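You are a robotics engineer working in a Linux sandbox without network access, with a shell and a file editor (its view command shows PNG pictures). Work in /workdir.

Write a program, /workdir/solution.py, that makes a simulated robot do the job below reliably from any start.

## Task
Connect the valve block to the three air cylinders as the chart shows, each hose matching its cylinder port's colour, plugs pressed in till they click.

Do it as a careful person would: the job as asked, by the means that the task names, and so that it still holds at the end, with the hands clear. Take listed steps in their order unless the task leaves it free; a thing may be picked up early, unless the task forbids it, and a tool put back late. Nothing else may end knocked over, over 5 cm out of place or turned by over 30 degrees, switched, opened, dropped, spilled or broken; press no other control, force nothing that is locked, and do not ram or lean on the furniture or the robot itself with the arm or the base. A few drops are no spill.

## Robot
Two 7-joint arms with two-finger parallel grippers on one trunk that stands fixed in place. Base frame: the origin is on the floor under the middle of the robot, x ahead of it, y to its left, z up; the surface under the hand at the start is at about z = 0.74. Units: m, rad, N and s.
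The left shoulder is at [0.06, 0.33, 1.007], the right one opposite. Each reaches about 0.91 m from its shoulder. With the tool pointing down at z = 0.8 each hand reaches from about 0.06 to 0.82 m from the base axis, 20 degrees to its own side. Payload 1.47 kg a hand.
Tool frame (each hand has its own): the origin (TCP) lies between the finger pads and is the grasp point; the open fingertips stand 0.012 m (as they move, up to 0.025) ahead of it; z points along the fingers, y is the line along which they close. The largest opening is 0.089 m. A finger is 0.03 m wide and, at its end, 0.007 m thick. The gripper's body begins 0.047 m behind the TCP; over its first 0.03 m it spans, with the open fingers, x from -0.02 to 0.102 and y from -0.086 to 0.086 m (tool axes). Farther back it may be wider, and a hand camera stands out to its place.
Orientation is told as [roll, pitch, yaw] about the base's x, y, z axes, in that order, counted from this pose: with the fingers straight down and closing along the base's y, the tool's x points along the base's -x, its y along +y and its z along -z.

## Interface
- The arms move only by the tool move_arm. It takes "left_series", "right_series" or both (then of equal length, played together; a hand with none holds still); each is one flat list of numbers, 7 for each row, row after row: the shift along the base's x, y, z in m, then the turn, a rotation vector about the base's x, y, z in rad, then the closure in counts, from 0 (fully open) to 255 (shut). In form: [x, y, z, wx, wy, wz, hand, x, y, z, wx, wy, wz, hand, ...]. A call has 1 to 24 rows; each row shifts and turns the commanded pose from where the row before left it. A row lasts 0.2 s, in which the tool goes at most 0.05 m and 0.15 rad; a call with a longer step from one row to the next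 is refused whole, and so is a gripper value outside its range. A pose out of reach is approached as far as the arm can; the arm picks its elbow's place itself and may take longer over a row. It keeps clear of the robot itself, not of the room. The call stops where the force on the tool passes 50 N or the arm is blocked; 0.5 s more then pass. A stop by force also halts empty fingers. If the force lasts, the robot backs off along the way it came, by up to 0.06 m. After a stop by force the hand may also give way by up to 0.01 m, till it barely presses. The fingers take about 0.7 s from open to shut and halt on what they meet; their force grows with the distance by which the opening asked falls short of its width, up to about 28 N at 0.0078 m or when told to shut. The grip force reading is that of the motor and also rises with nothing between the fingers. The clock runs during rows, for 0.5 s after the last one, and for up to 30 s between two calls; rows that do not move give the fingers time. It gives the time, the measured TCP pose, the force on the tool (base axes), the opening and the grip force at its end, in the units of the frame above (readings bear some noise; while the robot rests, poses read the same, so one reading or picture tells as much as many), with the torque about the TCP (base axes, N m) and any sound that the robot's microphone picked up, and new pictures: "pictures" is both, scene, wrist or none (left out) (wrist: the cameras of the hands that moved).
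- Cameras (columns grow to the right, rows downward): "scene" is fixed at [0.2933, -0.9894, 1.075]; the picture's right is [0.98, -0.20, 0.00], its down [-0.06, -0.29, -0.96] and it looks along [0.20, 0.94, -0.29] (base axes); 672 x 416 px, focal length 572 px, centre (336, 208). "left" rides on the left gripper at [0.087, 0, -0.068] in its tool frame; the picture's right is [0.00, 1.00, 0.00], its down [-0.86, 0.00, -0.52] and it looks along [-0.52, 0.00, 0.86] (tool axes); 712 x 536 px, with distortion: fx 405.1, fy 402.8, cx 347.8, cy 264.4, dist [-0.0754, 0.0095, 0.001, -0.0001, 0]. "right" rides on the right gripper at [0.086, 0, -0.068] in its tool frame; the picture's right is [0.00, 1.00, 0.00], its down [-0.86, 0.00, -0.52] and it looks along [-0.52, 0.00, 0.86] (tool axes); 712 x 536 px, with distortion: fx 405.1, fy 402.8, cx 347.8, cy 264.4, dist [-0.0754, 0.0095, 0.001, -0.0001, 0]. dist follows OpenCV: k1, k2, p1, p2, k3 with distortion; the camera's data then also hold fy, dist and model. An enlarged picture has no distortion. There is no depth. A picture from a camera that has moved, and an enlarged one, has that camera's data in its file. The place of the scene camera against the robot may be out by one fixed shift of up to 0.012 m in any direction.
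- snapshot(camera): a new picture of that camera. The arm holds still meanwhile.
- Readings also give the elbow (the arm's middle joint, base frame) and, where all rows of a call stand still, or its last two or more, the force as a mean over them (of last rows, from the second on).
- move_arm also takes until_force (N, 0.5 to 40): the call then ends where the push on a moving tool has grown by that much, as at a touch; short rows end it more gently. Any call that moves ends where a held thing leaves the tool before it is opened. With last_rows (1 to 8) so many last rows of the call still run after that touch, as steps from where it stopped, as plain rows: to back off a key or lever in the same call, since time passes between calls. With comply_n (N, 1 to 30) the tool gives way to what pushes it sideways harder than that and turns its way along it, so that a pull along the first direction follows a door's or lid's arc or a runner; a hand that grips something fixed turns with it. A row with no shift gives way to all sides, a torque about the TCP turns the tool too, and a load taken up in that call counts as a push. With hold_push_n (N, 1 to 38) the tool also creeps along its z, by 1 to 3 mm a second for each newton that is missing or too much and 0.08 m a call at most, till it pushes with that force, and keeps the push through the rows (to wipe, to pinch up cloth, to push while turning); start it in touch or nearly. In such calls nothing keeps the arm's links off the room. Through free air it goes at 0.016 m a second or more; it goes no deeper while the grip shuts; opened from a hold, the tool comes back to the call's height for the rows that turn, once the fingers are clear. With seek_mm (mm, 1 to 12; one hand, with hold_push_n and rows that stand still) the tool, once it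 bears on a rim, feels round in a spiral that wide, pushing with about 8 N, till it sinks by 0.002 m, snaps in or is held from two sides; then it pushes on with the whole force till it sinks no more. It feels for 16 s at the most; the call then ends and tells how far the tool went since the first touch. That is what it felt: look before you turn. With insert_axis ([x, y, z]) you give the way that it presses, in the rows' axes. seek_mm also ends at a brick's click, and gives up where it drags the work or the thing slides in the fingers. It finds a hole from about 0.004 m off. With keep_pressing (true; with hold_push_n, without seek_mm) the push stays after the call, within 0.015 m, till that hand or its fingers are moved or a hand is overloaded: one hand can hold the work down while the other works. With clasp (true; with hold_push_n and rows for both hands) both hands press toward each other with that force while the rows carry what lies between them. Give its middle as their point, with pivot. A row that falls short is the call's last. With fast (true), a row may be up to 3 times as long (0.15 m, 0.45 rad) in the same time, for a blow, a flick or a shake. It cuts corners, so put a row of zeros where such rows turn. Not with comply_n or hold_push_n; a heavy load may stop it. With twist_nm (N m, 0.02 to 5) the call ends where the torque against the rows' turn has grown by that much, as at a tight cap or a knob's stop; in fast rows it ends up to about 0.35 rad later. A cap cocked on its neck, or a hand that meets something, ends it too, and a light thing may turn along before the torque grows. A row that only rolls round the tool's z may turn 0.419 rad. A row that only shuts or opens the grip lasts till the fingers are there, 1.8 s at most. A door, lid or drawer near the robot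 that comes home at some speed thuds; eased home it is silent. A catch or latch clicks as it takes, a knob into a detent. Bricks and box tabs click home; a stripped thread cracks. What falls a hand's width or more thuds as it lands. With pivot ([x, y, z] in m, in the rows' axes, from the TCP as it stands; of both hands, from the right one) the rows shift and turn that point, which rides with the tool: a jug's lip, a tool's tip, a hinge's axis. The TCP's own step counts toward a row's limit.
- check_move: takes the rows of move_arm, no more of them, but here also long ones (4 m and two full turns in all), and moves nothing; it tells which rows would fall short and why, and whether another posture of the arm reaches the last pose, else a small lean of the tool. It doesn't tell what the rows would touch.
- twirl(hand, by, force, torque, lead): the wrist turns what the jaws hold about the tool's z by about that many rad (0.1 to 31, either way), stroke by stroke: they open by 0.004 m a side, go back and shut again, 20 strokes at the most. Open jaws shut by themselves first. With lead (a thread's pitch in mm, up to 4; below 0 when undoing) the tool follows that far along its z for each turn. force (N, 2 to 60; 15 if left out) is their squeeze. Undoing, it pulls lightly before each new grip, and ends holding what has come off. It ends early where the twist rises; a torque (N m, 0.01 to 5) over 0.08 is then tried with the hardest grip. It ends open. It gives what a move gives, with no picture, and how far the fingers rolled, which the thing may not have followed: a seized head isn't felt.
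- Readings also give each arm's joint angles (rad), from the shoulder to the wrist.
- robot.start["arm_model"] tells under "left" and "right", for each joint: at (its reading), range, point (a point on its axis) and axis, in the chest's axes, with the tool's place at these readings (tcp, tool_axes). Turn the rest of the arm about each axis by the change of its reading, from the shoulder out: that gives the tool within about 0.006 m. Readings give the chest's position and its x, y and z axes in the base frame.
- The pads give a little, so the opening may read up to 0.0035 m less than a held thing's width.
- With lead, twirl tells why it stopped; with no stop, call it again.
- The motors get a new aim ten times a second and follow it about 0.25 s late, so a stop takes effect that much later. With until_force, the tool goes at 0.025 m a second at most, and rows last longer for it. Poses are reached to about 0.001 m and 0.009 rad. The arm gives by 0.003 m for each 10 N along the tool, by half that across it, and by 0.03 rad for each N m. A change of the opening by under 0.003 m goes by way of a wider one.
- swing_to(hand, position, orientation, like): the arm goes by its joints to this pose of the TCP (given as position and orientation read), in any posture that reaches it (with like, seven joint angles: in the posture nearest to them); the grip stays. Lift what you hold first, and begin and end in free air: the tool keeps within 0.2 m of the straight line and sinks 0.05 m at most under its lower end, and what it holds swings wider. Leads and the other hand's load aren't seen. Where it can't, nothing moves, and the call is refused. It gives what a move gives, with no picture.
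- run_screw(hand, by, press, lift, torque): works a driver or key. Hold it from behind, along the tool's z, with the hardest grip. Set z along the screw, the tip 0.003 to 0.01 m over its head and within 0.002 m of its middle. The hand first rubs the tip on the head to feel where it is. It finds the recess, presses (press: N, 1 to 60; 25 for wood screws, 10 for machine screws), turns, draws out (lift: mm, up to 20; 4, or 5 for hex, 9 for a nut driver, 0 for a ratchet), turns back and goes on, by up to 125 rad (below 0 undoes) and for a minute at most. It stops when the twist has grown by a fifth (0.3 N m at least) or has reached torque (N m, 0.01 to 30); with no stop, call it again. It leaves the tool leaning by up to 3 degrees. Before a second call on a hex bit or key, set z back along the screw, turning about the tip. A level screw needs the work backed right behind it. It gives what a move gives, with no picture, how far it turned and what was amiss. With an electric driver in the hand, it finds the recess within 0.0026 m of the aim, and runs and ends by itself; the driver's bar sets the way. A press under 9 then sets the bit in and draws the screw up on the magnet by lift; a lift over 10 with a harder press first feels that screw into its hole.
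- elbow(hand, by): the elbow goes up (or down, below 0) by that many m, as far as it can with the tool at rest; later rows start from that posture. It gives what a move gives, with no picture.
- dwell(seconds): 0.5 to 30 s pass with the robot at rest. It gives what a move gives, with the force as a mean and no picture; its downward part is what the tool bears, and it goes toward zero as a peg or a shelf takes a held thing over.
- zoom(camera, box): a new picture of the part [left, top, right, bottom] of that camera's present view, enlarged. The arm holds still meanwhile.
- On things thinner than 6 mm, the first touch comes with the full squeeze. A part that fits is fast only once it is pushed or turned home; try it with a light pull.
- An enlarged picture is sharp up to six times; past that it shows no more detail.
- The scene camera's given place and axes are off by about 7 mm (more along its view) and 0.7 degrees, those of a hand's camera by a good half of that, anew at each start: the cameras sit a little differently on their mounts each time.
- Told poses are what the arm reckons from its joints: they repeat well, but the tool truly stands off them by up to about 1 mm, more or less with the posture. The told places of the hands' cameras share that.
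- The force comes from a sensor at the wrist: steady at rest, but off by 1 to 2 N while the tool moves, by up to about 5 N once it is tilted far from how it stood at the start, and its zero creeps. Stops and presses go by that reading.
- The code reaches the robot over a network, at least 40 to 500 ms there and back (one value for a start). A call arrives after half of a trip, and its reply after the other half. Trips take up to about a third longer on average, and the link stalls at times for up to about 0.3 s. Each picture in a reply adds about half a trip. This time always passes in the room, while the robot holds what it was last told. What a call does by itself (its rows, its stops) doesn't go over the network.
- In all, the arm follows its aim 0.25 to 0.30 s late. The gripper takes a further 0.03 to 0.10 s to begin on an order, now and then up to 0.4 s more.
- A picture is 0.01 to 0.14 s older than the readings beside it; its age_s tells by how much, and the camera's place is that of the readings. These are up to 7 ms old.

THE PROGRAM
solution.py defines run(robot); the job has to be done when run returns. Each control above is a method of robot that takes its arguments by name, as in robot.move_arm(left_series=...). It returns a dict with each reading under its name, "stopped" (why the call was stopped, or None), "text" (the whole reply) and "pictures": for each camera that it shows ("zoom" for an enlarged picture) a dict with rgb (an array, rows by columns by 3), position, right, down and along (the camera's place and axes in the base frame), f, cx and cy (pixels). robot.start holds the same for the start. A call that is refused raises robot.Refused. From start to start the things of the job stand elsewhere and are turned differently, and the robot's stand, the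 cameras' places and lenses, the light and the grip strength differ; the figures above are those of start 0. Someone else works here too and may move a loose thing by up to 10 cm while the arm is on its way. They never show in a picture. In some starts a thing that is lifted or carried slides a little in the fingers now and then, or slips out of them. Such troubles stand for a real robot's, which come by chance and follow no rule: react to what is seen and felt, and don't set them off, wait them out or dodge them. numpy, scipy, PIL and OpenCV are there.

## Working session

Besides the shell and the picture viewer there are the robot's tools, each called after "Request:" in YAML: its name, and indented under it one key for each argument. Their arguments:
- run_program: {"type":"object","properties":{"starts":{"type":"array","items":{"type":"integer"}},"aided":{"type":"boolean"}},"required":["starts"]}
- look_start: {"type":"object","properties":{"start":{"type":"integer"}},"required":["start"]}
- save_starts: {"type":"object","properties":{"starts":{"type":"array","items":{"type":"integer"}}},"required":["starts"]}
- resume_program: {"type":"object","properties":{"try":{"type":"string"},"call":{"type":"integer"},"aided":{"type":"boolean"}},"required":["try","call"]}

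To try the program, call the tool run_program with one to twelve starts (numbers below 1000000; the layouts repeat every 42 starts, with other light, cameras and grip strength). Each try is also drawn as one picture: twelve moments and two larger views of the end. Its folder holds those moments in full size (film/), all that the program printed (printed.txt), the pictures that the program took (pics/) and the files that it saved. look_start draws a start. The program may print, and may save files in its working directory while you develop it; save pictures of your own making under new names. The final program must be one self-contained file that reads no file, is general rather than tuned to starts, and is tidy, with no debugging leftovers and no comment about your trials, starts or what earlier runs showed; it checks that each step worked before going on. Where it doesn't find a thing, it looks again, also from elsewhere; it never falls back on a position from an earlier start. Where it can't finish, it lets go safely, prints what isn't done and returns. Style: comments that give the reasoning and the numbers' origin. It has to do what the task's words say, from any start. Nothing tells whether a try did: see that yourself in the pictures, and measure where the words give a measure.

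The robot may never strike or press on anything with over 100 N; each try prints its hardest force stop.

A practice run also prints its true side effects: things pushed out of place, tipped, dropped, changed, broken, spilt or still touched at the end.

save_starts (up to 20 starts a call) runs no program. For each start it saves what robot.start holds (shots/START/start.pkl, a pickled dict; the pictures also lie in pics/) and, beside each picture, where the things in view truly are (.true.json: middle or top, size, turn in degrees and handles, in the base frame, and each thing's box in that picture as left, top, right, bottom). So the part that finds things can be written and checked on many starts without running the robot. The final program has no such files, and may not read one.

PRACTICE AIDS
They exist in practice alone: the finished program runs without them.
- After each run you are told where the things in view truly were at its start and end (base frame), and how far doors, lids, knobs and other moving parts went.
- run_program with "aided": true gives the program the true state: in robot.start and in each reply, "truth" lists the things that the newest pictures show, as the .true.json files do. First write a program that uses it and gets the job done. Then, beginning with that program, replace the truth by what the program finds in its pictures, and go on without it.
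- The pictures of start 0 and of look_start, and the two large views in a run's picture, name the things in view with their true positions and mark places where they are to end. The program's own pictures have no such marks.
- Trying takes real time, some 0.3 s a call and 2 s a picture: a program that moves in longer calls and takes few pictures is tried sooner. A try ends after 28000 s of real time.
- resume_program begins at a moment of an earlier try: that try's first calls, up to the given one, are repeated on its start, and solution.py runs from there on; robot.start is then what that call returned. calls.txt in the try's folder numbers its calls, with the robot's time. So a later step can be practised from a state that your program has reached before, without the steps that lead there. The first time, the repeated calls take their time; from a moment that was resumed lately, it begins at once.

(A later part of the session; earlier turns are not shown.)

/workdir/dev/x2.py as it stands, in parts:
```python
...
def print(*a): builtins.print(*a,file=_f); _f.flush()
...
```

```bash
cd /workdir; ls runs/039_start85 runs/039_start85/film; head -5 runs/039_start85/calls.txt; cat runs/039_start85/printed.txt; awk '$2>1400' runs/039_start85/calls.txt | awk '{k=$4; if(k==p){n++} else {if(p!="")printf "%s:%s@%s x%d | ", c,p,t,n; p=k;n=1;c=$1;t=$2}} END{print ""}' | cut -c1-9000; ls runs/039_start85/pics | grep png | tail -170 | tr '\n' ' '
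```

```text
runs/039_start85:
calls.txt
film
film.png
pics
printed.txt
solution.py

runs/039_start85/film:
00_0s.png
01_79s.png
02_159s.png
03_334s.png
04_672s.png
05_927s.png
06_1273s.png
07_1573s.png
08_2156s.png
09_2944s.png
10_3266s.png
11_3650s.png
1 1.2 s move_arm
2 2.7 s move_arm
3 6.3 s swing_to
4 11.2 s swing_to
5 11.4 s snapshot
Not finished or not checked; the last trouble was that the plug did not get over its port.
Not done: the red hose between red port 3 from the left and valve port 5
Not done: the blue hose between blue port 1 from the left and valve port 4
607:swing_to@1402.2 x1 | 608:snapshot@1402.5 x1 | 609:swing_to@1405.1 x1 | 610:snapshot@1405.3 x1 | 611:swing_to@1408.3 x1 | 612:snapshot@1408.5 x1 | 613:swing_to@1410.4 x1 | 614:snapshot@1410.6 x1 | 615:swing_to@1413.0 x1 | 616:snapshot@1413.1 x1 | 617:swing_to@1416.3 x1 | 618:snapshot@1416.5 x1 | 619:swing_to@1427.9 x1 | 620:move_arm@1435.0 x1 | 621:zoom@1435.2 x1 | 622:move_arm@1437.0 x12 | 634:swing_to@1469.0 x1 | 635:move_arm@1474.4 x1 | 636:swing_to@1477.2 x3 | 639:zoom@1482.2 x1 | 640:move_arm@1483.5 x16 | 656:swing_to@1511.4 x5 | 661:snapshot@1521.0 x1 | 662:swing_to@1523.9 x1 | 663:snapshot@1524.1 x1 | 664:swing_to@1525.6 x1 | 665:snapshot@1525.8 x1 | 666:swing_to@1528.5 x1 | 667:snapshot@1528.7 x1 | 668:swing_to@1530.4 x1 | 669:snapshot@1530.6 x1 | 670:swing_to@1532.9 x1 | 671:snapshot@1533.1 x1 | 672:swing_to@1543.7 x3 | 675:zoom@1547.7 x1 | 676:move_arm@1549.2 x9 | 685:swing_to@1574.7 x1 | 686:move_arm@1579.0 x3 | 689:swing_to@1593.5 x3 | 692:zoom@1598.7 x1 | 693:move_arm@1600.0 x31 | 724:swing_to@1638.9 x6 | 730:snapshot@1648.8 x1 | 731:swing_to@1650.9 x1 | 732:snapshot@1651.1 x1 | 733:swing_to@1652.8 x1 | 734:snapshot@1653.0 x1 | 735:swing_to@1654.7 x1 | 736:snapshot@1654.9 x1 | 737:swing_to@1658.2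 x1 | 738:snapshot@1658.4 x1 | 739:swing_to@1661.1 x1 | 740:snapshot@1661.3 x1 | 741:swing_to@1673.1 x3 | 744:move_arm@1683.2 x11 | 755:swing_to@1724.7 x3 | 758:zoom@1729.9 x1 | 759:move_arm@1731.1 x1 | 760:zoom@1731.3 x1 | 761:move_arm@1732.6 x31 | 792:swing_to@1771.6 x6 | 798:snapshot@1781.3 x1 | 799:swing_to@1783.5 x1 | 800:snapshot@1783.6 x1 | 801:swing_to@1785.7 x1 | 802:snapshot@1785.9 x1 | 803:swing_to@1788.4 x1 | 804:snapshot@1788.6 x1 | 805:swing_to@1790.1 x3 | 808:snapshot@1794.4 x1 | 809:swing_to@1796.1 x1 | 810:snapshot@1796.3 x1 | 811:swing_to@1810.6 x3 | 814:move_arm@1819.7 x12 | 826:swing_to@1861.1 x3 | 829:zoom@1866.1 x1 | 830:move_arm@1867.3 x1 | 831:zoom@1867.5 x1 | 832:move_arm@1868.8 x30 | 862:swing_to@1906.7 x6 | 868:snapshot@1916.1 x1 | 869:swing_to@1918.3 x1 | 870:snapshot@1918.5 x1 | 871:swing_to@1920.8 x1 | 872:snapshot@1921.0 x1 | 873:swing_to@1923.2 x1 | 874:snapshot@1923.4 x1 | 875:swing_to@1926.6 x1 | 876:snapshot@1926.8 x1 | 877:swing_to@1928.8 x1 | 878:snapshot@1929.0 x1 | 879:swing_to@1944.2 x6 | 885:move_arm@1958.2 x6 | 891:swing_to@1974.8 x1 | 892:move_arm@1975.9 x1 | 893:swing_to@1977.0 x1 | 894:move_arm@1979.7 x1 | 895:swing_to@1980.9 x1 | 896:move_arm@1983.5 x2 | 898:swing_to@1986.9 x1 | 899:move_arm@1989.2 x1 | 900:swing_to@1990.4 x1 | 901:move_arm@1993.4 x2 | 903:swing_to@2002.1 x3 | 906:zoom@2007.6 x1 | 907:move_arm@2008.7 x1 | 908:zoom@2008.9 x1 | 909:move_arm@2010.2 x31 | 940:swing_to@2049.5 x4 | 944:snapshot@2057.4 x1 | 945:swing_to@2059.4 x1 | 946:snapshot@2059.6 x1 | 947:swing_to@2061.8 x1 | 948:snapshot@2062.0 x1 | 949:swing_to@2063.7 x1 | 950:snapshot@2063.9 x1 | 951:swing_to@2066.1 x1 | 952:snapshot@2066.3 x1 | 953:swing_to@2069.1 x3 | 956:snapshot@2072.5 x1 | 957:swing_to@2083.3 x2 | 959:move_arm@2088.8 x8 | 967:swing_to@2116.7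 x1 | 968:move_arm@2122.6 x6 | 974:swing_to@2142.9 x3 | 977:zoom@2147.8 x1 | 978:move_arm@2153.5 x1 | 979:swing_to@2156.3 x3 | 982:move_arm@2165.9 x8 | 990:swing_to@2195.6 x1 | 991:snapshot@2195.8 x1 | 992:swing_to@2197.6 x1 | 993:snapshot@2197.8 x1 | 994:swing_to@2200.5 x1 | 995:snapshot@2200.7 x1 | 996:swing_to@2203.3 x1 | 997:snapshot@2203.5 x1 | 998:swing_to@2206.3 x1 | 999:snapshot@2206.6 x1 | 1000:swing_to@2210.5 x1 | 1001:snapshot@2210.7 x1 | 1002:swing_to@2221.8 x3 | 1005:zoom@2226.3 x1 | 1006:move_arm@2228.7 x7 | 1013:swing_to@2253.2 x1 | 1014:move_arm@2257.2 x4 | 1018:swing_to@2272.7 x3 | 1021:zoom@2278.5 x1 | 1022:move_arm@2279.8 x7 | 1029:zoom@2285.7 x1 | 1030:swing_to@2289.5 x1 | 1031:zoom@2289.7 x1 | 1032:move_arm@2295.4 x1 | 1033:swing_to@2297.5 x3 | 1036:move_arm@2309.1 x5 | 1041:swing_to@2330.3 x1 | 1042:move_arm@2333.8 x3 | 1045:swing_to@2338.2 x1 | 1046:snapshot@2338.4 x1 | 1047:swing_to@2340.3 x1 | 1048:snapshot@2340.5 x1 | 1049:swing_to@2342.6 x1 | 1050:snapshot@2342.8 x1 | 1051:swing_to@2345.0 x1 | 1052:snapshot@2345.2 x1 | 1053:swing_to@2347.8 x1 | 1054:snapshot@2348.0 x1 | 1055:swing_to@2349.8 x3 | 1058:snapshot@2354.7 x1 | 1059:swing_to@2366.9 x1 | 1060:move_arm@2374.5 x1 | 1061:zoom@2374.7 x1 | 1062:move_arm@2377.0 x11 | 1073:swing_to@2412.8 x1 | 1074:move_arm@2418.2 x1 | 1075:swing_to@2422.0 x5 | 1080:zoom@2429.8 x1 | 1081:move_arm@2431.2 x8 | 1089:zoom@2438.1 x1 | 1090:move_arm@2443.9 x1 | 1091:swing_to@2447.9 x3 | 1094:move_arm@2458.1 x8 | 1102:swing_to@2486.0 x1 | 1103:snapshot@2486.2 x1 | 1104:swing_to@2488.9 x1 | 1105:snapshot@2489.1 x1 | 1106:swing_to@2491.4 x1 | 1107:snapshot@2491.6 x1 | 1108:swing_to@2493.8 x1 | 1109:snapshot@2494.0 x1 | 1110:swing_to@2496.7 x1 | 1111:snapshot@2496.9 x1 | 1112:swing_to@2498.4 x1 | 1113:snapshot@2498.6 x1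 | 1114:swing_to@2511.7 x3 | 1117:zoom@2515.9 x1 | 1118:move_arm@2517.8 x13 | 1131:swing_to@2560.4 x4 | 1135:zoom@2567.7 x1 | 1136:move_arm@2569.2 x30 | 1166:swing_to@2606.6 x4 | 1170:snapshot@2614.4 x1 | 1171:swing_to@2617.4 x1 | 1172:snapshot@2617.6 x1 | 1173:swing_to@2620.7 x1 | 1174:snapshot@2620.9 x1 | 1175:swing_to@2623.7 x1 | 1176:snapshot@2623.9 x1 | 1177:swing_to@2626.3 x1 | 1178:snapshot@2626.5 x1 | 1179:swing_to@2628.0 x1 | 1180:snapshot@2628.2 x1 | 1181:swing_to@2642.0 x3 | 1184:move_arm@2651.6 x11 | 1195:swing_to@2695.3 x3 | 1198:zoom@2700.8 x1 | 1199:move_arm@2702.0 x1 | 1200:zoom@2702.2 x1 | 1201:move_arm@2703.6 x30 | 1231:swing_to@2742.3 x4 | 1235:snapshot@2751.1 x1 | 1236:swing_to@2752.7 x1 | 1237:snapshot@2752.8 x1 | 1238:swing_to@2755.4 x1 | 1239:snapshot@2755.6 x1 | 1240:swing_to@2758.4 x1 | 1241:snapshot@2758.6 x1 | 1242:swing_to@2760.9 x1 | 1243:snapshot@2761.1 x1 | 1244:swing_to@2763.9 x1 | 1245:snapshot@2764.1 x1 | 1246:swing_to@2774.8 x3 | 1249:move_arm@2784.9 x10 | 1259:swing_to@2817.5 x1 | 1260:move_arm@2822.9 x1 | 1261:swing_to@2824.7 x1 | 1262:move_arm@2827.5 x2 | 1264:swing_to@2836.1 x3 | 1267:zoom@2841.5 x1 | 1268:move_arm@2842.9 x1 | 1269:zoom@2843.1 x1 | 1270:move_arm@2844.4 x29 | 1299:zoom@2872.5 x1 | 1300:move_arm@2874.1 x1 | 1301:zoom@2874.3 x1 | 1302:move_arm@2876.0 x23 | 1325:zoom@2903.7 x1 | 1326:swing_to@2907.8 x1 | 1327:zoom@2908.0 x1 | 1328:swing_to@2911.3 x3 | 1331:zoom@2914.6 x1 | 1332:swing_to@2918.5 x3 | 1335:zoom@2922.2 x1 | 1336:move_arm@2927.9 x1 | 1337:swing_to@2930.2 x1 | 1338:move_arm@2933.5 x12 | 1350:swing_to@2965.5 x3 | 1353:snapshot@2969.7 x1 | 1354:swing_to@2971.9 x3 | 1357:snapshot@2975.8 x1 | 1358:swing_to@2977.7 x1 | 1359:snapshot@2977.9 x1 | 1360:swing_to@2980.9 x1 | 1361:snapshot@2981.1 x1 | 1362:swing_to@2985.3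 x1 | 1363:snapshot@2985.5 x1 | 1364:swing_to@2994.1 x3 | 1367:zoom@2997.8 x1 | 1368:swing_to@2999.5 x3 | 1371:zoom@3002.9 x1 | 1372:swing_to@3004.9 x3 | 1375:zoom@3008.7 x1 | 1376:swing_to@3022.3 x2 | 1378:move_arm@3029.8 x2 | 1380:zoom@3035.5 x1 | 1381:move_arm@3037.2 x7 | 1388:swing_to@3060.5 x1 | 1389:move_arm@3065.5 x4 | 1393:swing_to@3080.5 x3 | 1396:zoom@3085.8 x1 | 1397:swing_to@3089.6 x3 | 1400:zoom@3092.6 x1 | 1401:swing_to@3095.9 x3 | 1404:zoom@3101.1 x1 | 1405:move_arm@3102.6 x1 | 1406:zoom@3102.8 x1 | 1407:swing_to@3106.8 x1 | 1408:zoom@3107.0 x1 | 1409:swing_to@3111.6 x3 | 1412:zoom@3116.1 x1 | 1413:swing_to@3119.3 x3 | 1416:zoom@3123.3 x1 | 1417:move_arm@3124.8 x2 | 1419:swing_to@3133.6 x3 | 1422:move_arm@3142.0 x10 | 1432:swing_to@3176.1 x1 | 1433:snapshot@3176.3 x1 | 1434:swing_to@3178.0 x1 | 1435:snapshot@3178.2 x1 | 1436:swing_to@3180.1 x1 | 1437:snapshot@3180.3 x1 | 1438:swing_to@3182.5 x1 | 1439:snapshot@3182.7 x1 | 1440:swing_to@3184.4 x3 | 1443:snapshot@3188.9 x1 | 1444:swing_to@3191.1 x1 | 1445:snapshot@3191.3 x1 | 1446:swing_to@3201.2 x1 | 1447:zoom@3201.4 x1 | 1448:swing_to@3202.9 x1 | 1449:zoom@3203.1 x1 | 1450:swing_to@3205.6 x3 | 1453:zoom@3209.2 x1 | 1454:swing_to@3224.8 x1 | 1455:zoom@3225.1 x1 | 1456:move_arm@3227.0 x11 | 1467:swing_to@3268.7 x3 | 1470:zoom@3274.0 x1 | 1471:swing_to@3279.3 x1 | 1472:zoom@3279.5 x1 | 1473:swing_to@3283.6 x3 | 1476:zoom@3286.9 x1 | 1477:move_arm@3288.4 x2 | 1479:swing_to@3296.9 x3 | 1482:move_arm@3309.7 x9 | 1491:swing_to@3338.0 x1 | 1492:snapshot@3338.2 x1 | 1493:swing_to@3339.9 x1 | 1494:snapshot@3340.1 x1 | 1495:swing_to@3342.4 x1 | 1496:snapshot@3342.5 x1 | 1497:swing_to@3345.3 x1 | 1498:snapshot@3345.5 x1 | 1499:swing_to@3347.9 x1 | 1500:snapshot@3348.1 x1 | 1501:swing_to@3351.9 x1 | 1502:snapshot@3352.1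 x1 | 1503:swing_to@3361.8 x1 | 1504:zoom@3362.0 x1 | 1505:swing_to@3363.7 x3 | 1508:zoom@3366.7 x1 | 1509:swing_to@3369.3 x3 | 1512:zoom@3374.6 x1 | 1513:swing_to@3389.8 x3 | 1516:zoom@3393.7 x1 | 1517:move_arm@3395.5 x9 | 1526:swing_to@3426.9 x1 | 1527:move_arm@3429.4 x2 | 1529:swing_to@3438.2 x3 | 1532:zoom@3443.5 x1 | 1533:swing_to@3447.2 x1 | 1534:zoom@3447.4 x1 | 1535:swing_to@3450.8 x1 | 1536:zoom@3451.0 x1 | 1537:move_arm@3452.1 x1 | 1538:zoom@3452.3 x1 | 1539:move_arm@3457.4 x2 | 1541:zoom@3461.2 x1 | 1542:swing_to@3464.6 x1 | 1543:zoom@3464
1521_right.png 1523_zoom.png 1525_zoom.png 1529_zoom.png 1531_zoom.png 153_zoom.png 1547_zoom.png 1549_zoom.png 1553_zoom.png 1569_right.png 1571_right.png 1573_right.png 1575_right.png 1577_right.png 1579_right.png 157_zoom.png 1581_zoom.png 1585_zoom.png 1589_zoom.png 1593_zoom.png 1610_zoom.png 1612_zoom.png 1614_zoom.png 1616_zoom.png 1619_zoom.png 161_zoom.png 1621_zoom.png 1625_zoom.png 1627_zoom.png 1629_zoom.png 1638_zoom.png 1642_zoom.png 1644_zoom.png 1646_zoom.png 1654_zoom.png 1658_zoom.png 1662_zoom.png 1664_zoom.png 1679_right.png 167_zoom.png 1681_right.png 1683_right.png 1685_right.png 1687_right.png 1689_right.png 1694_zoom.png 1696_zoom.png 1699_zoom.png 174_right.png 176_right.png 179_right.png 181_right.png 183_right.png 185_right.png 188_zoom.png 192_zoom.png 194_zoom.png 197_zoom.png 211_right.png 213_right.png 215_right.png 217_right.png 219_right.png 221_right.png 225_zoom.png 244_zoom.png 268_left.png 270_left.png 273_left.png 275_left.png 277_left.png 279_left.png 284_zoom.png 304_zoom.png 306_zoom.png 324_left.png 326_left.png 328_left.png 330_left.png 332_left.png 334_left.png 340_zoom.png 358_zoom.png 360_zoom.png 377_left.png 380_left.png 382_left.png 384_left.png 386_left.png 388_left.png 392_zoom.png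 408_zoom.png 410_zoom.png 419_zoom.png 428_zoom.png 436_zoom.png 444_zoom.png 466_right.png 468_right.png 470_right.png 472_right.png 476_right.png 478_right.png 483_zoom.png 500_right.png 502_right.png 505_right.png 507_right.png 509_right.png 511_right.png 514_zoom.png 531_zoom.png 539_zoom.png 560_right.png 562_right.png 564_right.png 566_right.png 568_right.png 570_right.png 574_zoom.png 588_zoom.png 612_left.png 614_left.png 616_left.png 618_left.png 620_left.png 622_left.png 626_zoom.png 646_zoom.png 648_zoom.png 665_left.png 667_left.png 669_left.png 671_left.png 673_left.png 676_left.png 679_zoom.png 697_zoom.png 720_right.png 722_right.png 724_right.png 726_right.png 728_right.png 730_right.png 734_zoom.png 752_zoom.png 790_right.png 792_right.png 794_right.png 796_right.png 799_right.png 801_right.png 819_zoom.png 821_zoom.png 860_right.png 862_right.png 864_right.png 866_right.png 870_right.png 872_right.png 892_zoom.png 894_zoom.png 931_right.png 933_right.png 935_right.png 937_right.png 939_right.png 941_right.png 970_zoom.png 972_zoom.png 
```

```bash
cd /workdir; sed -n 1498,1860p solution.py
```

```text
class Job:
    """Looks, takes the one step that is due, and looks again, till the chart is met."""

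    def __init__(self, robot):
        self.link, self.room = Link(robot), Room()
        left, right = (Arm(self.link, self.room, name) for name in ("left", "right"))
        left.other, right.other = right, left
        self.arms = {"blue": left, "red": right}    # each takes the hoses that lie on its side
        self.wanted = []                    # the chart's hoses as (colour, first port, second port)
        self.joined = set()                 # those of them that were seen to be in, as one hose
        self.given_up = []                  # those for which no hose could be freed
        self.seated = {}                    # the colour of the plug that has clicked into a port
        self.unlatched = None               # a port in which a plug was left without a click
        self.proud = {}                     # how far a plug was last seen to be short of home
        self.hoses = {colour: [] for colour in COLOURS}
        self.views = {}                     # of each colour whose hoses were not touched since
        self.cleared = 0                    # how often a hose was lifted off the fixture
        self.caught = []                    # the plugs' tips, each time that a hose would not lift
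        self.fumbles = 0                    # how many grips on a plug have failed in a row
        self.tries = collections.Counter()  # for each port, the steps spent on bringing a plug
        self.seizures = collections.Counter()   # and the tries at gripping the plug that is in it

    # ------------------------------------------------------------ the survey

    def first_sight(self, sights, read):
        """Try each (eye, target) with either hand till the picture can be read."""
        for (eye, target), arm, azimuth in itertools.product(sights, self.arms.values(),
                                                             (0, 25, -25)):
            pose = Camera.pose(np.array(eye), np.array(target), azimuth)
            try:
                arm.other.park()
                joints = arm.free_posture(pose)
                if joints is not None:
                    arm.travel(joints)
                    view = arm.picture()
                    return view, read(view)
            except Trouble:
                continue
        raise Trouble("the valve block or the chart was not found")

    def survey(self):
        """Find the fixture and the chart, calibrate both cameras on the ports, read the chart."""
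        room = self.room
        room.clear()
        for arm in self.arms.values():
            arm.grip(OPENING)
        _, place = self.first_sight([((x, y, 1.22), (x + 0.08, y, PORT_Z))
                                     for y in (0.05, 0.2, -0.1) for x in (0.52, 0.42)],
                                    find_fixture)
        room.add_fixture(*place)
        room.add_box((0.27, -2, 0), (2, 2, 1.02))       # the chart stands somewhere in here
        chart_view, chart = self.first_sight(
            [(room.place(x, y, 1.15), room.place(0.36, y, 0.87))
             for x in (0.0, 0.06) for y in (0.08, -0.08, 0.24)], Chart)
        self.furnish(place, chart)
        ports, views = np.array(list(room.ports.values())), []
        for arm in self.arms.values():
            # Near and far views tell a camera's shift from its turn.
            arm.other.park()
            views += arm.tour(arm.viewpoints(ports, 5, (0.2, 0.27), 50)
                              + arm.viewpoints(ports, 3, (0.38, 0.48)))
        place = calibrate(views, place)
        chart_view.aim()
        chart = Chart(chart_view)
        self.furnish(place, chart)
        order = chart.cylinder_order(views, room)
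        lines = [(colour, valve, order[cylinder]) for colour, valve, cylinder in chart.hoses]
        # Each arm serves the ports that are farthest from it first, while the way is still free.
        # Of a hose's two ports the nearer comes first, so that its other plug stays on the table.
        lines.sort(key=lambda line: (self.arms[line[0]].side * PORTS[line[0], line[2]][1],
                                     COLOURS.index(line[0])))
        self.wanted = [(colour, *sorted([("valve", valve), (colour, cylinder)],
                                        key=lambda key: -self.arms[colour].side * PORTS[key][1]))
                       for colour, valve, cylinder in lines]

    def furnish(self, place, chart):
        self.room.clear()
        self.room.add_fixture(*place)
        self.room.add_chart(chart.corner, chart.axes, chart.WIDTH, chart.HEIGHT)

    # ------------------------------------------------------------ looking at the hoses

    def all_hoses(self):
        return [hose for colour in COLOURS for hose in self.hoses[colour]]

    def hose_at(self, key):
        return next((hose for hose in self.hoses[self.seated[key]] if key in hose.ports), None)

    def field(self, side):
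        """Points over that side of the table and in the space where connected hoses arch."""
        table = itertools.product(np.linspace(-.13, .33, 8), side * np.linspace(.04, .53, 9), [.75])
        arches = itertools.product((-.02, .08, .18), (-.12, 0, .12), (.81, .88, .95))
        points = np.array([self.room.place(*point) for point in (*table, *arches)])
        return points[self.room.gaps(points) > 0.005]

    def look(self, colour):
        """Find the hoses of that colour, with more views for as long as something is unclear."""
        arm = self.arms[colour]
        arm.other.park()
        known = [hose.course[::6] for hose in self.hoses[colour]]
        views = arm.tour(arm.viewpoints(np.concatenate([self.field(arm.side)] + known),
                                        6, (.38, .52)))
        if len(views) < 3:
            raise Trouble(f"the {arm.name} camera could not be brought round the table")
        earlier = self.hoses[colour]
        for attempt in range(3):
            # Hoses can hide a plug, so one that has clicked is doubted only after a pop was heard.
            self.note_empty_ports(views, self.seated if self.link.pops else [self.unlatched])
            seated = self.standing_plugs(colour)
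            loose = find_plugs(views, self.room, colour, seated)[:7 - len(seated)]
            hoses = find_hoses(views, self.room, seated + loose,
                               lambda first, second: self.expected(first, second, earlier))
            unclear = [hose for hose in hoses
                       if len(hose.plugs) < 2 or (hose.ports and hose.margin < 8)]
            pressing = len(hoses) < 3 or any(hose.ports for hose in unclear)
            if attempt == 2 or not (pressing or (unclear and attempt == 0)):
                break
            if len(hoses) < 3:
                arm = arm if attempt == 0 else arm.other
                arm.other.park()
                views += arm.tour(arm.viewpoints(self.field(arm.side), 4, (0.4, 0.55)))
            else:
                points = np.concatenate([self.whereabouts(hose) for hose in unclear])
                middle = (points.min(0) + points.max(0)) / 2
                views += arm.tour(arm.viewpoints(points, 3, (0.28, 0.45), 35),
                                  middle, norm(points - middle).max() + 0.02)
        self.hoses[colour], self.views[colour] = hoses, views
        self.joined |= {line for line in self.wanted for hose in hoses
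                        if set(line[1:]) == set(hose.ports) and hose.margin > 20}
        # The same views show how the connected hoses of the other colour stand by now.
        other = OPPOSITE[colour]
        if other not in self.views:
            arches = find_hoses(views, self.room, self.standing_plugs(other),
                                lambda first, second: self.expected(first, second, []))
            self.hoses[other] = arches + [hose for hose in self.hoses[other] if not hose.ports]
        self.note_obstacles()
        for view in views:
            view.fields.clear()             # they are large, and made anew when needed

    def whereabouts(self, hose):
        """Points along a hose and, if a plug is missing, round where its course ends."""
        around = hose.course[-1] + np.random.default_rng(0).normal(0, 0.03, (40, 3))
        around = around[self.room.gaps(around) > 0.003] if len(hose.plugs) < 2 else around[:0]
        return np.concatenate([hose.course[::5], around[:15]])

    def standing_plugs(self, colour):
        return [standing(self.room, colour, key)
                for key in self.seated if self.seated[key] == colour]

    def note_empty_ports(self, views, keys):
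        """Of these ports, one is empty again if its plug is not seen while its hole is.

        No more are taken to be so than pops were heard, or else one."""
        empty = []
        for key in self.seated.keys() & keys:
            misfit = rise_in_port(views, self.room, self.seated[key], key)[1]
            holes = (port_pixel(view, key[0], self.room.ports[key])[0] for view in views)
            if misfit > 1.5 and sum(map(np.isfinite, holes)) > 1:
                empty.append((misfit, key))
        for _, key in sorted(empty, reverse=True)[:max(self.link.pops, 1)]:
            self.note_empty(key)

    def note_empty(self, key):
        del self.seated[key]
        self.joined = {line for line in self.joined if key not in line}
        self.link.pops = max(self.link.pops - 1, 0)

    def note_obstacles(self):
        points = np.concatenate([np.zeros((0, 3))]
                                + [hose.course[::2] for hose in self.all_hoses()])
        self.room.hoses = points[points[:, 2] > PORT_Z + 0.015]
        self.room.posts = np.reshape([self.room.ports[key] + BARREL_L * Z for key in self.seated],
                                     (-1, 3))

    def expected(self, first, second, earlier):
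        """What speaks for two plugs sharing a hose apart from the pictures, in units of cost."""
        if first.port or second.port:
            return sum(60 if line in self.joined else 12 for line in self.wanted
                       if set(line[1:]) == {first.port, second.port})
        for hose in earlier:
            if sum(norm(plug.tip - old.tip) < 0.006
                   for plug in (first, second) for old in hose.plugs) == 2:
                return min(hose.margin, 12)
        # A hose that has not been used lies in a U with its plugs side by side.
        apart = first.middle() - second.middle()
        return 6 * (first.way @ second.way > 0.98 and abs(norm(apart) - 0.047) < 0.006
                    and abs(apart @ first.way) < 0.008)

    def obstacles(self, hose=None, plug=None, point=None):
        """The plugs and the hoses as spheres, less what is to be gripped: the plug, and its
        hose round the point. Without a point, all that is loose of that hose is left out."""
        solid = [p.spheres() for colour in COLOURS for p in self.standing_plugs(colour)]
        soft = [NO_SPHERES]
        for other in self.all_hoses():
            if other is not hose or point is not None:
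                solid += [p.spheres() for p in other.plugs if p is not plug and not p.port]
                spheres = other.spheres()
                if other is hose:
                    spheres = spheres[norm(spheres[:, :3] - point) > 0.04]
                soft.append(spheres)
        return np.concatenate([NO_SPHERES] + solid), np.concatenate(soft)

    # ------------------------------------------------------------ deciding

    def missing(self):
        """The chart's hoses that are not in yet, or whose two plugs are not of one hose."""
        def crossed(first, second):
            hose = self.hose_at(first) if self.seated[first] in self.views else None
            return hose and second not in hose.ports and len(hose.plugs) == 2 and hose.margin > 8

        return [line for line in self.wanted if line not in self.given_up
                and (not self.seated.keys() >= set(line[1:]) or crossed(*line[1:]))]

    def step(self):
        """Do the next thing; True once all is done and has been seen to be so."""
        if not self.wanted:
            return self.survey()
        missing = self.missing()
        due = self.seated.get(self.unlatched) or (missing and missing[0][0])
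        for colour in COLOURS:
            if colour not in self.views and (not due or colour == due or not self.hoses[colour]):
                return self.look(colour)
        key, self.unlatched = self.unlatched, None
        if key in self.seated:
            return self.pull_out(key, again=True)
        if not missing:
            return self.check_seats()
        colour, first, second = missing[0]
        loose = [hose for hose in self.all_hoses() if not hose.ports and self.catches(hose) < 3]
        for hose in loose:
            if self.catches(hose) or (self.cleared < 6 and self.lies_on_fixture(hose)):
                if hose.colour not in self.views:
                    return self.look(hose.colour)
                self.cleared += 1
                return self.shift(hose, hose.plugs[0], HOSE_L / 2)
        if first in self.seated and second in self.seated:
            return self.pull_out(second)
        if second in self.seated:
            first, second = second, first
        if first in self.seated:
            hose = self.hose_at(first)
            if len(hose.ports) == 2:
                return self.pull_out(next(key for key in hose.ports if key != first))
            if len(hose.plugs) < 2 or self.tries[second] >= 5:
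                del self.tries[second]      # the free end is not to be had: begin this hose anew
                return self.pull_out(first, again=True)
            free = next(plug for plug in hose.plugs if not plug.port)
            return self.connect([(hose, free)], second)
        ends = [(hose, plug) for hose in loose if hose.colour == colour for plug in hose.plugs]
        if ends:
            return self.connect(ends, first)
        stuck = [hose for hose in self.hoses[colour] if self.catches(hose)]
        if len(stuck) > sum(line[0] == colour for line in self.given_up):
            self.given_up.append(missing[0])
            raise Trouble(f"a {colour} hose is stuck fast")
        del self.views[colour]
        raise Trouble(f"no loose {colour} hose was found")

    def catches(self, hose):
        """How often the hose could not be lifted from where it lies. After three times it is
        left alone, since more force would tear it."""
        return max(sum(norm(plug.tip - tip) < 0.015 for tip in self.caught) for plug in hose.plugs)

    def lies_on_fixture(self, hose):
        ports = np.array(list(self.room.ports.values()))
        points = np.concatenate([hose.course] + [plug.spheres()[:, :3] for plug in hose.plugs])
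        return norm(points[points[:, 2] > PORT_Z - 0.004][:, None] - ports).min(initial=9) < 0.03

    def connect(self, ends, key):
        """Bring the best of these ends (hose, plug) into the port, or else to a better place."""
        colour, side = ends[0][0].colour, self.arms[ends[0][0].colour].side

        def awkward(end):
            # A hose on top of it would be carried off, and those nearer the fixture be swept up.
            hose, plug = end
            return (4 * sum(hose.lies_under(other) for other in self.all_hoses())
                    + 8 * side * self.room.local(plug.tip)[1] + 3 * (len(hose.plugs) < 2)
                    + 6 * side * self.room.local(hose.course)[:, 1].mean())

        options = []
        self.tries[key] += 1
        for arm, extra in ((self.arms[colour], 0), (self.arms[colour].other, 2.5)):
            # A grip's angle is as good as the best way into the port that it leaves.
            ways = {angle: entry[0] for angle in ANGLES for entry in
                    entries(arm, in_hand(colour, angle), key, *self.obstacles(ends[0][0]))[:1]}
            angles = {angle: (angle - ANGLES[0]) / 20 + 1.5 * (cost - min(ways.values()))
                      for angle, cost in ways.items()}
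            for hose, plug in ends:
                found = grips(arm, plug, angles, BEHIND, BITES,
                              *self.obstacles(hose, plug, plug.at(.04)))
                options += [(awkward((hose, plug)) + extra + cost, arm, hose, plug, pose, joints)
                            for cost, pose, joints in found[:3]]
            if options:
                break
        best = min(ends, key=awkward)
        # A little chance keeps a grip that fails from being tried again and again.
        option = min(options, default=None,
                     key=lambda option: option[0] + arm.chance.uniform(0, 0.2 * self.tries[key]))
        if option is None or option[0] > awkward(best) + 2 + self.tries[key] or self.fumbles >= 2:
            self.fumbles = 0
            return self.shift(*best, 0.012)
        _, arm, hose, plug, pose, joints = option
        self.fumbles += 1
        held = self.take_plug(arm, plug, pose, joints)
        self.fumbles = 0
        self.deliver(arm, hose, held, key)

    # ------------------------------------------------------------ handling

    def take_plug(self, arm, plug, pose, joints):
        """Grip and lift a loose plug, after a last look; gives it in the tool frame."""
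        views = self.views.pop(plug.colour)
        arm.other.park()
        arm.travel(joints)
        near = arm.close_up(plug.middle(), 0.04)
        fresh = fit_plug(views + [near] * 3, plug, sinking(self.room), 0.001, 0.05)
        if plug_misfit([near], plug.colour, fresh.tip[None], fresh.way[None])[0, 0] > 1.6:
            raise Trouble("the plug is no longer where it was")
        fresh = levelled(fresh)
        spin = turn(np.cross(plug.way, fresh.way))
        position, axes = fresh.middle() + spin @ (pose[0] - plug.middle()), spin @ pose[1]
        position[2] += max(0.001 - self.room.gaps(position + OUTLINE @ axes.T).min(), 0)
        self.close_on(arm, position, axes)
        if abs(arm.width() - 2 * BARREL_R) > 0.003:
            arm.grip(OPENING)
            raise Trouble("the fingers did not close on the barrel")
        held = fresh.seen_from(arm.pose())
        arm.slide(arm.pose()[0] + 0.05 * Z, until_force=8)
        return centred(held)

    def close_on(self, arm, position, axes):
        arm.slide(position + 0.02 * Z, axes)
        arm.slide(position, axes, step=0.005, until_force=7)
        if norm(arm.pose()[0] - position) > 0.004:
            raise Trouble("the fingers met something on their way down")
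        arm.grip(0)

    def carry(self, arm, held, anchor, joints):
        """Bring the hand with a held end to that posture.

        A hose that a port holds has to stay within its reach. A loose one is first drawn up over
        the middle of its side of the table. That frees it from its neighbours and sets its other
        plug down away from the table's edge and from the piston rods, under which it would jam.
        The hand comes down again before it nears the fixture, so as not to drag that plug along."""
        def wish(position, axes):
            tip, tail = (position + axes @ held.at(behind) for behind in (0, 0.08))
            cost = 100 * np.maximum(0.05 - self.room.gaps(tip), 0)
            nearest = norm(tip[:, None] - self.room.posts).min(1, initial=9)
            cost += 400 * np.maximum(0.03 - nearest, 0)
            if anchor is not None:
                cost += 600 * np.maximum(norm(tail - anchor - 0.07 * Z) - 0.26, 0)
            return cost

        side, via = self.arms[held.colour].side, []
        if anchor is None:
            via.append(self.room.place(arm.chance.uniform(0.08, 0.12), 0.3 * side, 1.1))
            if side * self.room.local(arm.forward(joints)[0][0])[1] < 0.16:
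                via.append(self.room.place(0.0, 0.24 * side, 0.89))
        if arm.holds():
            arm.travel(joints, via, wish)
        if not arm.holds():
            raise Trouble("the hose slipped out of the fingers")
```

```bash
cd /workdir; sed -n 1860,2210p solution.py
```

```text
    def anchor(self, hose):
        """The place of the port that holds the other end of a hose in the hand, if any."""
        return next((self.room.ports[key] for key in hose.ports if key in self.seated), None)

    def deliver(self, arm, hose, held, key):
        """Press the held plug into the port; if that fails, lay it down for a new grip."""
        self.forget(hose)
        try:
            found = entries(arm, held, key, *self.obstacles())
            if not found:
                raise Trouble("there is no way into the port with this grip")
            _, azimuth, joints = found[0]
            self.carry(arm, held, self.anchor(hose), joints)
            self.press_in(arm, held, key, azimuth)
        except Trouble:
            if arm.holds():
                arm.other.park()
                self.lay_down(arm, held, self.anchor(hose))
            raise

    def forget(self, hose):
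        """A hose in the hand is no longer where it was seen, and may drag others along."""
        self.views.clear()
        self.hoses[hose.colour] = [other for other in self.hoses[hose.colour] if other is not hose]
        self.note_obstacles()

    def press_in(self, arm, held, key, azimuth):
        """From the outer point: hover over the port, have the other hand's camera measure the
        plug, press till it clicks, let go. The hand ends at the outer point in any case."""
        port, outer, usual = self.room.ports[key], arm.pose(), held
        hindered, misses, sweeps = False, 0, 0
        try:
            while misses < len(SEARCH) and sweeps < 4:
                held = self.hover(arm, held, key, azimuth)
                if hindered:
                    sweeps += 1
                    # Between the valve block's plugs the fingers have 0.013 m of room.
                    radius = min(0.006 + 0.005 * sweeps, 0.012 if key[0] == "valve" else 0.022)
                    if not self.sweep(arm, upright(held, port + 0.002 * Z, azimuth), radius):
                        held = self.hover(arm, held, key, azimuth)      # the plug may have slid
                aim = port + about(Z, azimuth) @ SEARCH[misses] + 0.0015 * Z
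                arm.slide(*upright(held, aim, azimuth), step=0.01)
                clicked, depth = self.press(arm, held)
                inside = depth > HOLDING and norm((held.carried(arm.pose()).tip - port)[:2]) < 0.004
                if inside and not clicked:
                    # The port holds the plug by now, so the fingers can take it anew.
                    held = usual
                    arm.grip(OPENING)
                    arm.slide(*upright(held, port - min(depth, LATCH) * Z, azimuth), until_force=6)
                    arm.grip(0)
                    clicked, depth = self.press(arm, held)
                if clicked:
                    self.seated[key], self.tries[key], self.seizures[key] = held.colour, 0, 0
                    return self.let_go(arm)
                # A hose may lie under pin or barrel; one that is pressed flat is 0.0015 m thick.
                hindered = inside or not -0.0012 < depth < HOLDING
                misses += not inside
                arm.slide(arm.pose()[0] + (depth + HOVER) * Z, step=0.01)
                if inside and not arm.holds():
                    self.seated[key], self.unlatched = held.colour, key
                    arm.grip(OPENING)
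                    break
            raise Trouble("the plug did not click in")
        finally:
            self.note_obstacles()
            self.withdraw(arm, outer)

    def hover(self, arm, held, key, azimuth):
        """Stand the plug over its port; gives it in the tool frame as it is measured there."""
        port = self.room.ports[key]
        for _ in range(4):
            pose = upright(held, port + HOVER * Z, azimuth)
            arm.slide(*pose, until_force=6)
            if norm(arm.pose()[0] - pose[0]) > 0.005 or not arm.holds():
                raise Trouble("the plug did not get over its port")
            before, held = held, self.measure(arm, held)
            position, axes = upright(held, port - LATCH * Z, azimuth)
            if (self.room.gaps(position + OUTLINE @ axes.T).min() < -0.002
                    or not entries(arm, held, key, *self.obstacles(), [azimuth], LATCH)):
                break
            if norm(held.tip - before.tip) < 0.004 and held.way @ before.way > np.cos(0.1):
                return held                 # else measure again after the large correction
        raise Trouble("the plug has slid too far in the fingers")

    def sweep(self, arm, pose, radius):
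        """Push hoses away from the port with the pin, in a spiral round that pose.

        A pin that comes down on a hose sinks the rest of the way once it has moved aside.
        Gives whether it got round without meeting anything hard."""
        arm.slide(*pose, until_force=3)
        angles = np.linspace(0, 4 * np.pi, 25)
        spiral = radius * np.minimum(angles / 8, 1) * np.exp(1j * angles)
        heights = min(pose[0][2] - arm.pose()[0][2], 0) * np.clip((angles - 3) / 3, 0, 1)
        steps = np.diff([spiral.real, spiral.imag, heights]).T
        return not arm.rows([(*step, 0, 0, 0) for step in steps], until_force=6)["stopped"]

    def press(self, arm, held, clicked=False):
        """Push the plug down a row at a time; gives whether it clicked and how deep its pin is.

        The arm gives about 1 mm for each N here. A pin that meets the chamfer slides in under
        5 N if the hand yields sideways, the latch takes about 12 N, and 15 N bring it home."""
        start, rest, force = arm.pose()[0], arm.force(), np.zeros(3)
        for _ in range(20):
            reply = arm.rows([(*0.0006 * force[:2], -0.003, 0, 0, 0)])
            heard = bool(re.search(r"heard:.*(snap|click)", reply["text"]))
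            clicked |= heard
            force, depth = arm.force() - rest, PORT_Z - held.carried(arm.pose()).tip[2]
            if (force[2] > (15 if clicked else 7 if depth < 0.0035 else 22) or depth > PIN_L + 0.006
                    or norm((arm.pose()[0] - start)[:2]) > 0.006):
                break
        arm.rows([(*0.0006 * force[:2], 0.0006 * force[2], 0, 0, 0)])       # take the load off
        if heard and force[2] > 15:
            # A plug that rubs in its port clicks late and stays short of home. Out of the
            # fingers it rights itself.
            arm.grip(OPENING)
            arm.grip(0)
            return self.press(arm, held, clicked=True)
        return clicked, depth

    def withdraw(self, arm, outer):
        """Back to the outer pose and, with empty fingers, farther out from among the hoses."""
        rest, farther = arm.force(), (outer[0] - 0.06 * outer[1][:, 2], outer[1])
        stopped = arm.slide(*outer, until_force=6)["stopped"]
        joints = None if stopped or arm.holds() else arm.solve(farther, arm.joints())
        if joints is not None and arm.gaps(*arm.shapes(joints))[0] > 0.02:
            stopped = arm.slide(*farther, until_force=6)["stopped"]
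        if stopped:
            arm.unhook(rest)

    def let_go(self, arm):
        """Open, and draw back along the fingers till they are clear of the plug."""
        arm.grip(OPENING)
        position, axes = arm.pose()
        arm.slide(position - 0.035 * axes[:, 2])

    def measure(self, arm, held):
        """The held plug as the other hand's camera shows it from the side, in the tool frame."""
        pose, watcher, fits = arm.pose(), arm.other, []
        guess, across = held.carried(pose), pose[1][:, 1]

        def penalty(tips, ways):            # the pads keep the barrel in their middle plane
            off = (tips - Plug.MIDDLE * ways - pose[0]) @ across
            return 0.04 * ((off / 0.0007) ** 2 + (ways @ across / 0.03) ** 2
                           + (norm(tips - guess.tip) / 0.01) ** 2
                           + (norm(ways - guess.way) / 0.2) ** 2)

        pin, blockers = guess.at(np.array([0, 0.008, 0.016])), np.concatenate(self.obstacles())
        blockers[:, 3] += 0.004
        for attempt in range(4):
            views = []
            if attempt:
                views = watcher.tour(watcher.viewpoints(pin, 1, (0.22, 0.48), 10,
                                                        1e3 * np.outer(across, across), blockers),
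                                     pin[2], 0.04)
            elif (Camera.shows(watcher.pose(), pin).all()
                  and norm(watcher.pose()[0] - pin[0]) < 0.42):
                views = [watcher.close_up(pin[2], 0.04)]
            for view in views:
                if abs(view.axes[:, 2] @ across) > 0.4:
                    plug = fit_plug([view.overlook(OPPOSITE[held.colour])],
                                    guess, penalty, 0.004, 0.2, 20)
                    fits.append(plug)
                    brass = view.inside("brass", plug.at(np.array([.002, .005])))
                    if plug.misfit < 1.4 and (brass > 0.001).all():
                        return centred(plug.seen_from(pose))
                # Something hides the pin, so the next line of sight has to be another.
                on_sight = pin[1] + 0.1 * unit(view.position - pin[1])
                blockers = np.vstack([blockers, (*on_sight, 0.025)])
        plug = min(fits, key=lambda plug: plug.misfit, default=guess)
        if plug.misfit > 1.6 or not arm.holds():
            raise Trouble("the plug is not where the fingers should hold it")
        return centred(plug.seen_from(pose))

    def shift(self, hose, plug, distance):
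        """Take plug or hose, about that far from the barrel's face and in whatever way there is
        room for, and lay that end where it is easy to grip."""
        colour, options = hose.colour, []
        course = np.concatenate([plug.at(PIN_L + STEP * np.arange(6)), hose.course_from(plug)])
        del self.views[colour]
        # Where a port holds the other end, only the last third can be lifted clear and carried.
        last = min(6 + int(HOSE_L / 3 / STEP) if hose.ports else 99, len(course) - 3)
        for arm in (self.arms[colour], self.arms[colour].other):
            for index in sorted([2, 4, *range(9, last, 2)], key=lambda k: abs(k * STEP - distance)):
                way = unit(course[index - 2] - course[index + 2])
                piece = Plug(colour, course[index] + (PIN_L + 0.015) * way, way)
                taken, bites = (plug, BITES + (0.002,)) if index < 6 else (None, HOSE_BITES)
                found = grips(arm, piece, {90: 0, 70: 1, 110: 1}, 0, bites,
                              *self.obstacles(hose, taken, course[index]))
                extra = (10 * abs(index * STEP - distance) + (taken is None)
                         + arm.chance.uniform(0, 0.5))
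                options += [(cost + extra, arm, index, pose, joints)
                            for cost, pose, joints in found[:1]]
                if sum(option[0] < 3 for option in options) == 5:
                    break
            if options:
                break
        else:
            if hose.ports:
                return self.pull_out(hose.ports[0], again=True)
            raise Trouble(f"a {colour} hose cannot be reached")
        _, arm, index, (position, axes), joints = min(options, key=lambda option: option[0])
        arm.other.park()
        arm.travel(joints)
        if arm.close_up(course[index], 0.04).inside(colour, course[index]) < -0.004:
            raise Trouble("the hose is no longer where it was")
        # The hose is so thin that the fingertips have to go right down to the table.
        if course[index][2] < TABLE + 0.005:
            position[2] += TABLE - 0.001 - (position + OUTLINE @ axes.T)[:, 2].min()
        self.close_on(arm, position, axes)
        held = Plug(colour, plug.tip, plug.tip - course[index]).seen_from(arm.pose())
        self.forget(hose)
        lifted = arm.pose()[0] + norm(held.tip) * Z
        if arm.slide(lifted, until_force=6 + 5 * self.catches(hose))["stopped"]:
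            self.caught += [end.tip for end in hose.plugs if not hose.ports]
            arm.slide(position, axes, until_force=6)
            arm.grip(OPENING)
            raise Trouble("the hose is caught somewhere")
        self.lay_down(arm, held, self.anchor(hose))

    def lay_down(self, arm, held, anchor):
        """Lay the held end on a free part of the table, trailing out what hangs from the hand."""
        reach, refusals = norm(held.tip), 0
        for goal in resting_places(self.arms[held.colour], held.colour, reach, anchor,
                                   np.concatenate(self.obstacles())):
            position, axes = level(held, goal)
            above = position + max(reach - 0.06, 0) * goal.way + (reach + 0.02) * Z, axes
            joints = arm.free_posture(above, brushing=True)
            if (joints is None or arm.solve((position, axes), joints) is None
                    or self.room.gaps(position + OUTLINE @ axes.T).min() < 0.001):
                continue
            try:
                self.carry(arm, held, anchor, joints)
            except Refusal:
                refusals += 1
                if refusals < 4:
                    continue
                raise
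            arm.slide(position, axes, until_force=6)
            arm.grip(OPENING)
            arm.slide(arm.pose()[0] + 0.05 * Z)
            return
        raise Trouble("there is no place to lay the hose down")

    def seize(self, key, rise=0.0, other_cost=0.0):
        """Grip the plug that stands in the port, coming as the hand leaves after pressing one in.

        The arm on the other side of the table is taken at that cost. Gives the arm, the plug in
        its tool frame and the outer pose."""
        colour, options = self.seated[key], []
        solid, soft = self.obstacles()
        solid = solid[norm((solid[:, :3] - self.room.ports[key])[:, :2]) > 0.001]
        self.seizures[key] += 1
        for arm, angle in itertools.product(self.arms.values(), ANGLES):
            held = in_hand(colour, angle, 0.009)        # high enough to pass over a lying hose
            # Each failure leaves more to chance, so that another way is tried.
            extra = other_cost * (arm is not self.arms[colour])
            options += [(cost + extra + arm.chance.uniform(0, self.seizures[key] - 0.9),
                         arm, held, *way) for cost, *way in entries(arm, held, key, solid, soft)]
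        if not options:
            raise Trouble("a plug in its port cannot be reached")
        _, arm, held, azimuth, joints = min(options, key=lambda option: option[0])
        self.views.pop(colour, None)
        arm.other.park()
        arm.travel(joints)
        outer = arm.pose()
        position, axes = upright(held, standing(self.room, colour, key, rise).tip, azimuth)
        arm.slide(position - 0.035 * axes[:, 2], axes, until_force=8)
        arm.slide(position, axes, until_force=9)
        if norm(arm.pose()[0] - position) < 0.005:
            arm.grip(0)
            if abs(arm.width() - 2 * BARREL_R) < 0.003:
                return arm, held, outer
            arm.grip(OPENING)
        self.withdraw(arm, outer)
        raise Trouble("the fingers did not get round the plug")

    def pull_out(self, key, again=False):
        """Take a plug out of its port and lay it down, or draw its hose out and put it in again."""
        hose = self.hose_at(key)
        arm, held, outer = self.seize(key, other_cost=5)    # that arm may not reach to lay it down
        pops = self.link.pops
        reply = arm.slide(arm.pose()[0] + (PIN_L + HOVER) * Z, step=0.005, until_force=25)
        if self.link.pops == pops and (reply["stopped"] or not arm.holds()):
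            self.let_go(arm)
            self.withdraw(arm, outer)
            raise Trouble("the plug did not come out of its port")
        self.note_empty(key)
        self.forget(hose)
        self.withdraw(arm, outer)
        if again:
            self.deliver(arm, hose, held, key)
        else:
            self.lay_down(arm, held, self.anchor(hose))

    def side_views(self, arm, keys, count):
        """Enlarged pictures of the plugs in these ports, from where their heights show best."""
        sleeves = np.array([self.room.ports[key] + (BARREL_L + SLEEVE_L / 2) * Z for key in keys])
        blockers = np.concatenate(self.obstacles())
        blockers = blockers[norm((blockers[:, None, :3] - sleeves)[..., :2]).min(1) > 0.01]
        arm.other.park()
        stops = arm.viewpoints(sleeves, count, (0.26, 0.45), 18, np.diag([1e3, 1e3, 0]), blockers)
        return arm.tour(stops, sleeves.mean(0), 0.11)

    def check_seats(self):
        """Look closely at every plug, and press again one that stands proud of its port: a tug at
        its hose can draw it up by 3 mm."""
        views, keys = [], list(self.seated)
        plugs = [(self.room.ports[key], self.seated[key]) for key in keys]
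        for arm in self.arms.values():
            nearest = sorted(keys, key=lambda key: -arm.side * PORTS[key][1])[:7]
            views += self.side_views(arm, nearest, 3)
        for index, key in enumerate(keys):
            rises = sleeve_rises(views, plugs)[index]
            if not len(rises) or np.median(rises) > PROUD:
                arm = self.arms["blue" if PORTS[key][1] >= 0 else "red"]
                views += self.side_views(arm, [key], 2)
        seen = {key: np.median(rises)
                for key, rises in zip(keys, sleeve_rises(views, plugs)) if len(rises)}
        self.note_empty_ports(views, [key for key in keys if self.link.pops or key not in seen])
        self.proud = {key: seen[key] for key in self.seated if seen.get(key, 0) > PROUD}
        if self.missing():
            self.views.clear()
            return False
        for key, rise in self.proud.items():
            if self.seizures[key] < (3 if rise < 0.003 else 8):
                arm, held, outer = self.seize(key, rise)
                self.press(arm, held)
                self.let_go(arm)
                self.withdraw(arm, outer)
                return False
        return True

    def come_clear(self):
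        """Let go of whatever is held, low over the table beside the fixture; raise the hands."""
        for arm in self.arms.values():
            if arm.holds():
                x, y, z = self.room.local(arm.pose()[0])
                if abs(y) < 0.2:
                    arm.slide(self.room.place(min(x, 0.05), 0.22 * arm.side, max(z, 0.86)),
                              until_force=4)
                arm.slide(arm.pose()[0] * (1, 1, 0) + TABLE * Z, until_force=4)
            if arm.closure == 255:
                arm.grip(OPENING)
            position, axes = arm.pose()
            if self.room.gaps(position + OUTLINE @ axes.T).min() < 0.025:
                arm.slide(position + 0.04 * Z, until_force=10)


def port_name(key):
    kind, index = key
```

```bash
cd /workdir; mkdir -p view; cat > /tmp/mont.py <<'E'
import sys,os,re
from PIL import Image,ImageDraw
d,out,lo,hi,kind,cols,w=sys.argv[1],sys.argv[2],int(sys.argv[3]),int(sys.argv[4]),sys.argv[5],int(sys.argv[6]),int(sys.argv[7])
fs=sorted([f for f in os.listdir(d) if f.endswith('.png') and lo<=int(f.split('_')[0])<=hi and re.search(kind,f)],key=lambda f:int(f.split('_')[0]))
h=int(w*.75)
M=Image.new('RGB',(cols*w,h*((len(fs)+cols-1)//cols)))
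for i,f in enumerate(fs):
    im=Image.open(d+'/'+f).convert('RGB'); im.thumbnail((w,h)); ImageDraw.Draw(im).text((3,3),f,fill=(255,255,0))
    M.paste(im,((i%cols)*w,(i//cols)*h))
M.save(out); print(len(fs),M.size)
E
python3 /tmp/mont.py runs/039_start85/pics view/m85a.png 730 1420 zoom 6 330; python3 /tmp/mont.py runs/039_start85/pics view/m85b.png 790 872 right 3 640
```

```text
28 (1980, 1235)
12 (1920, 1920)
```

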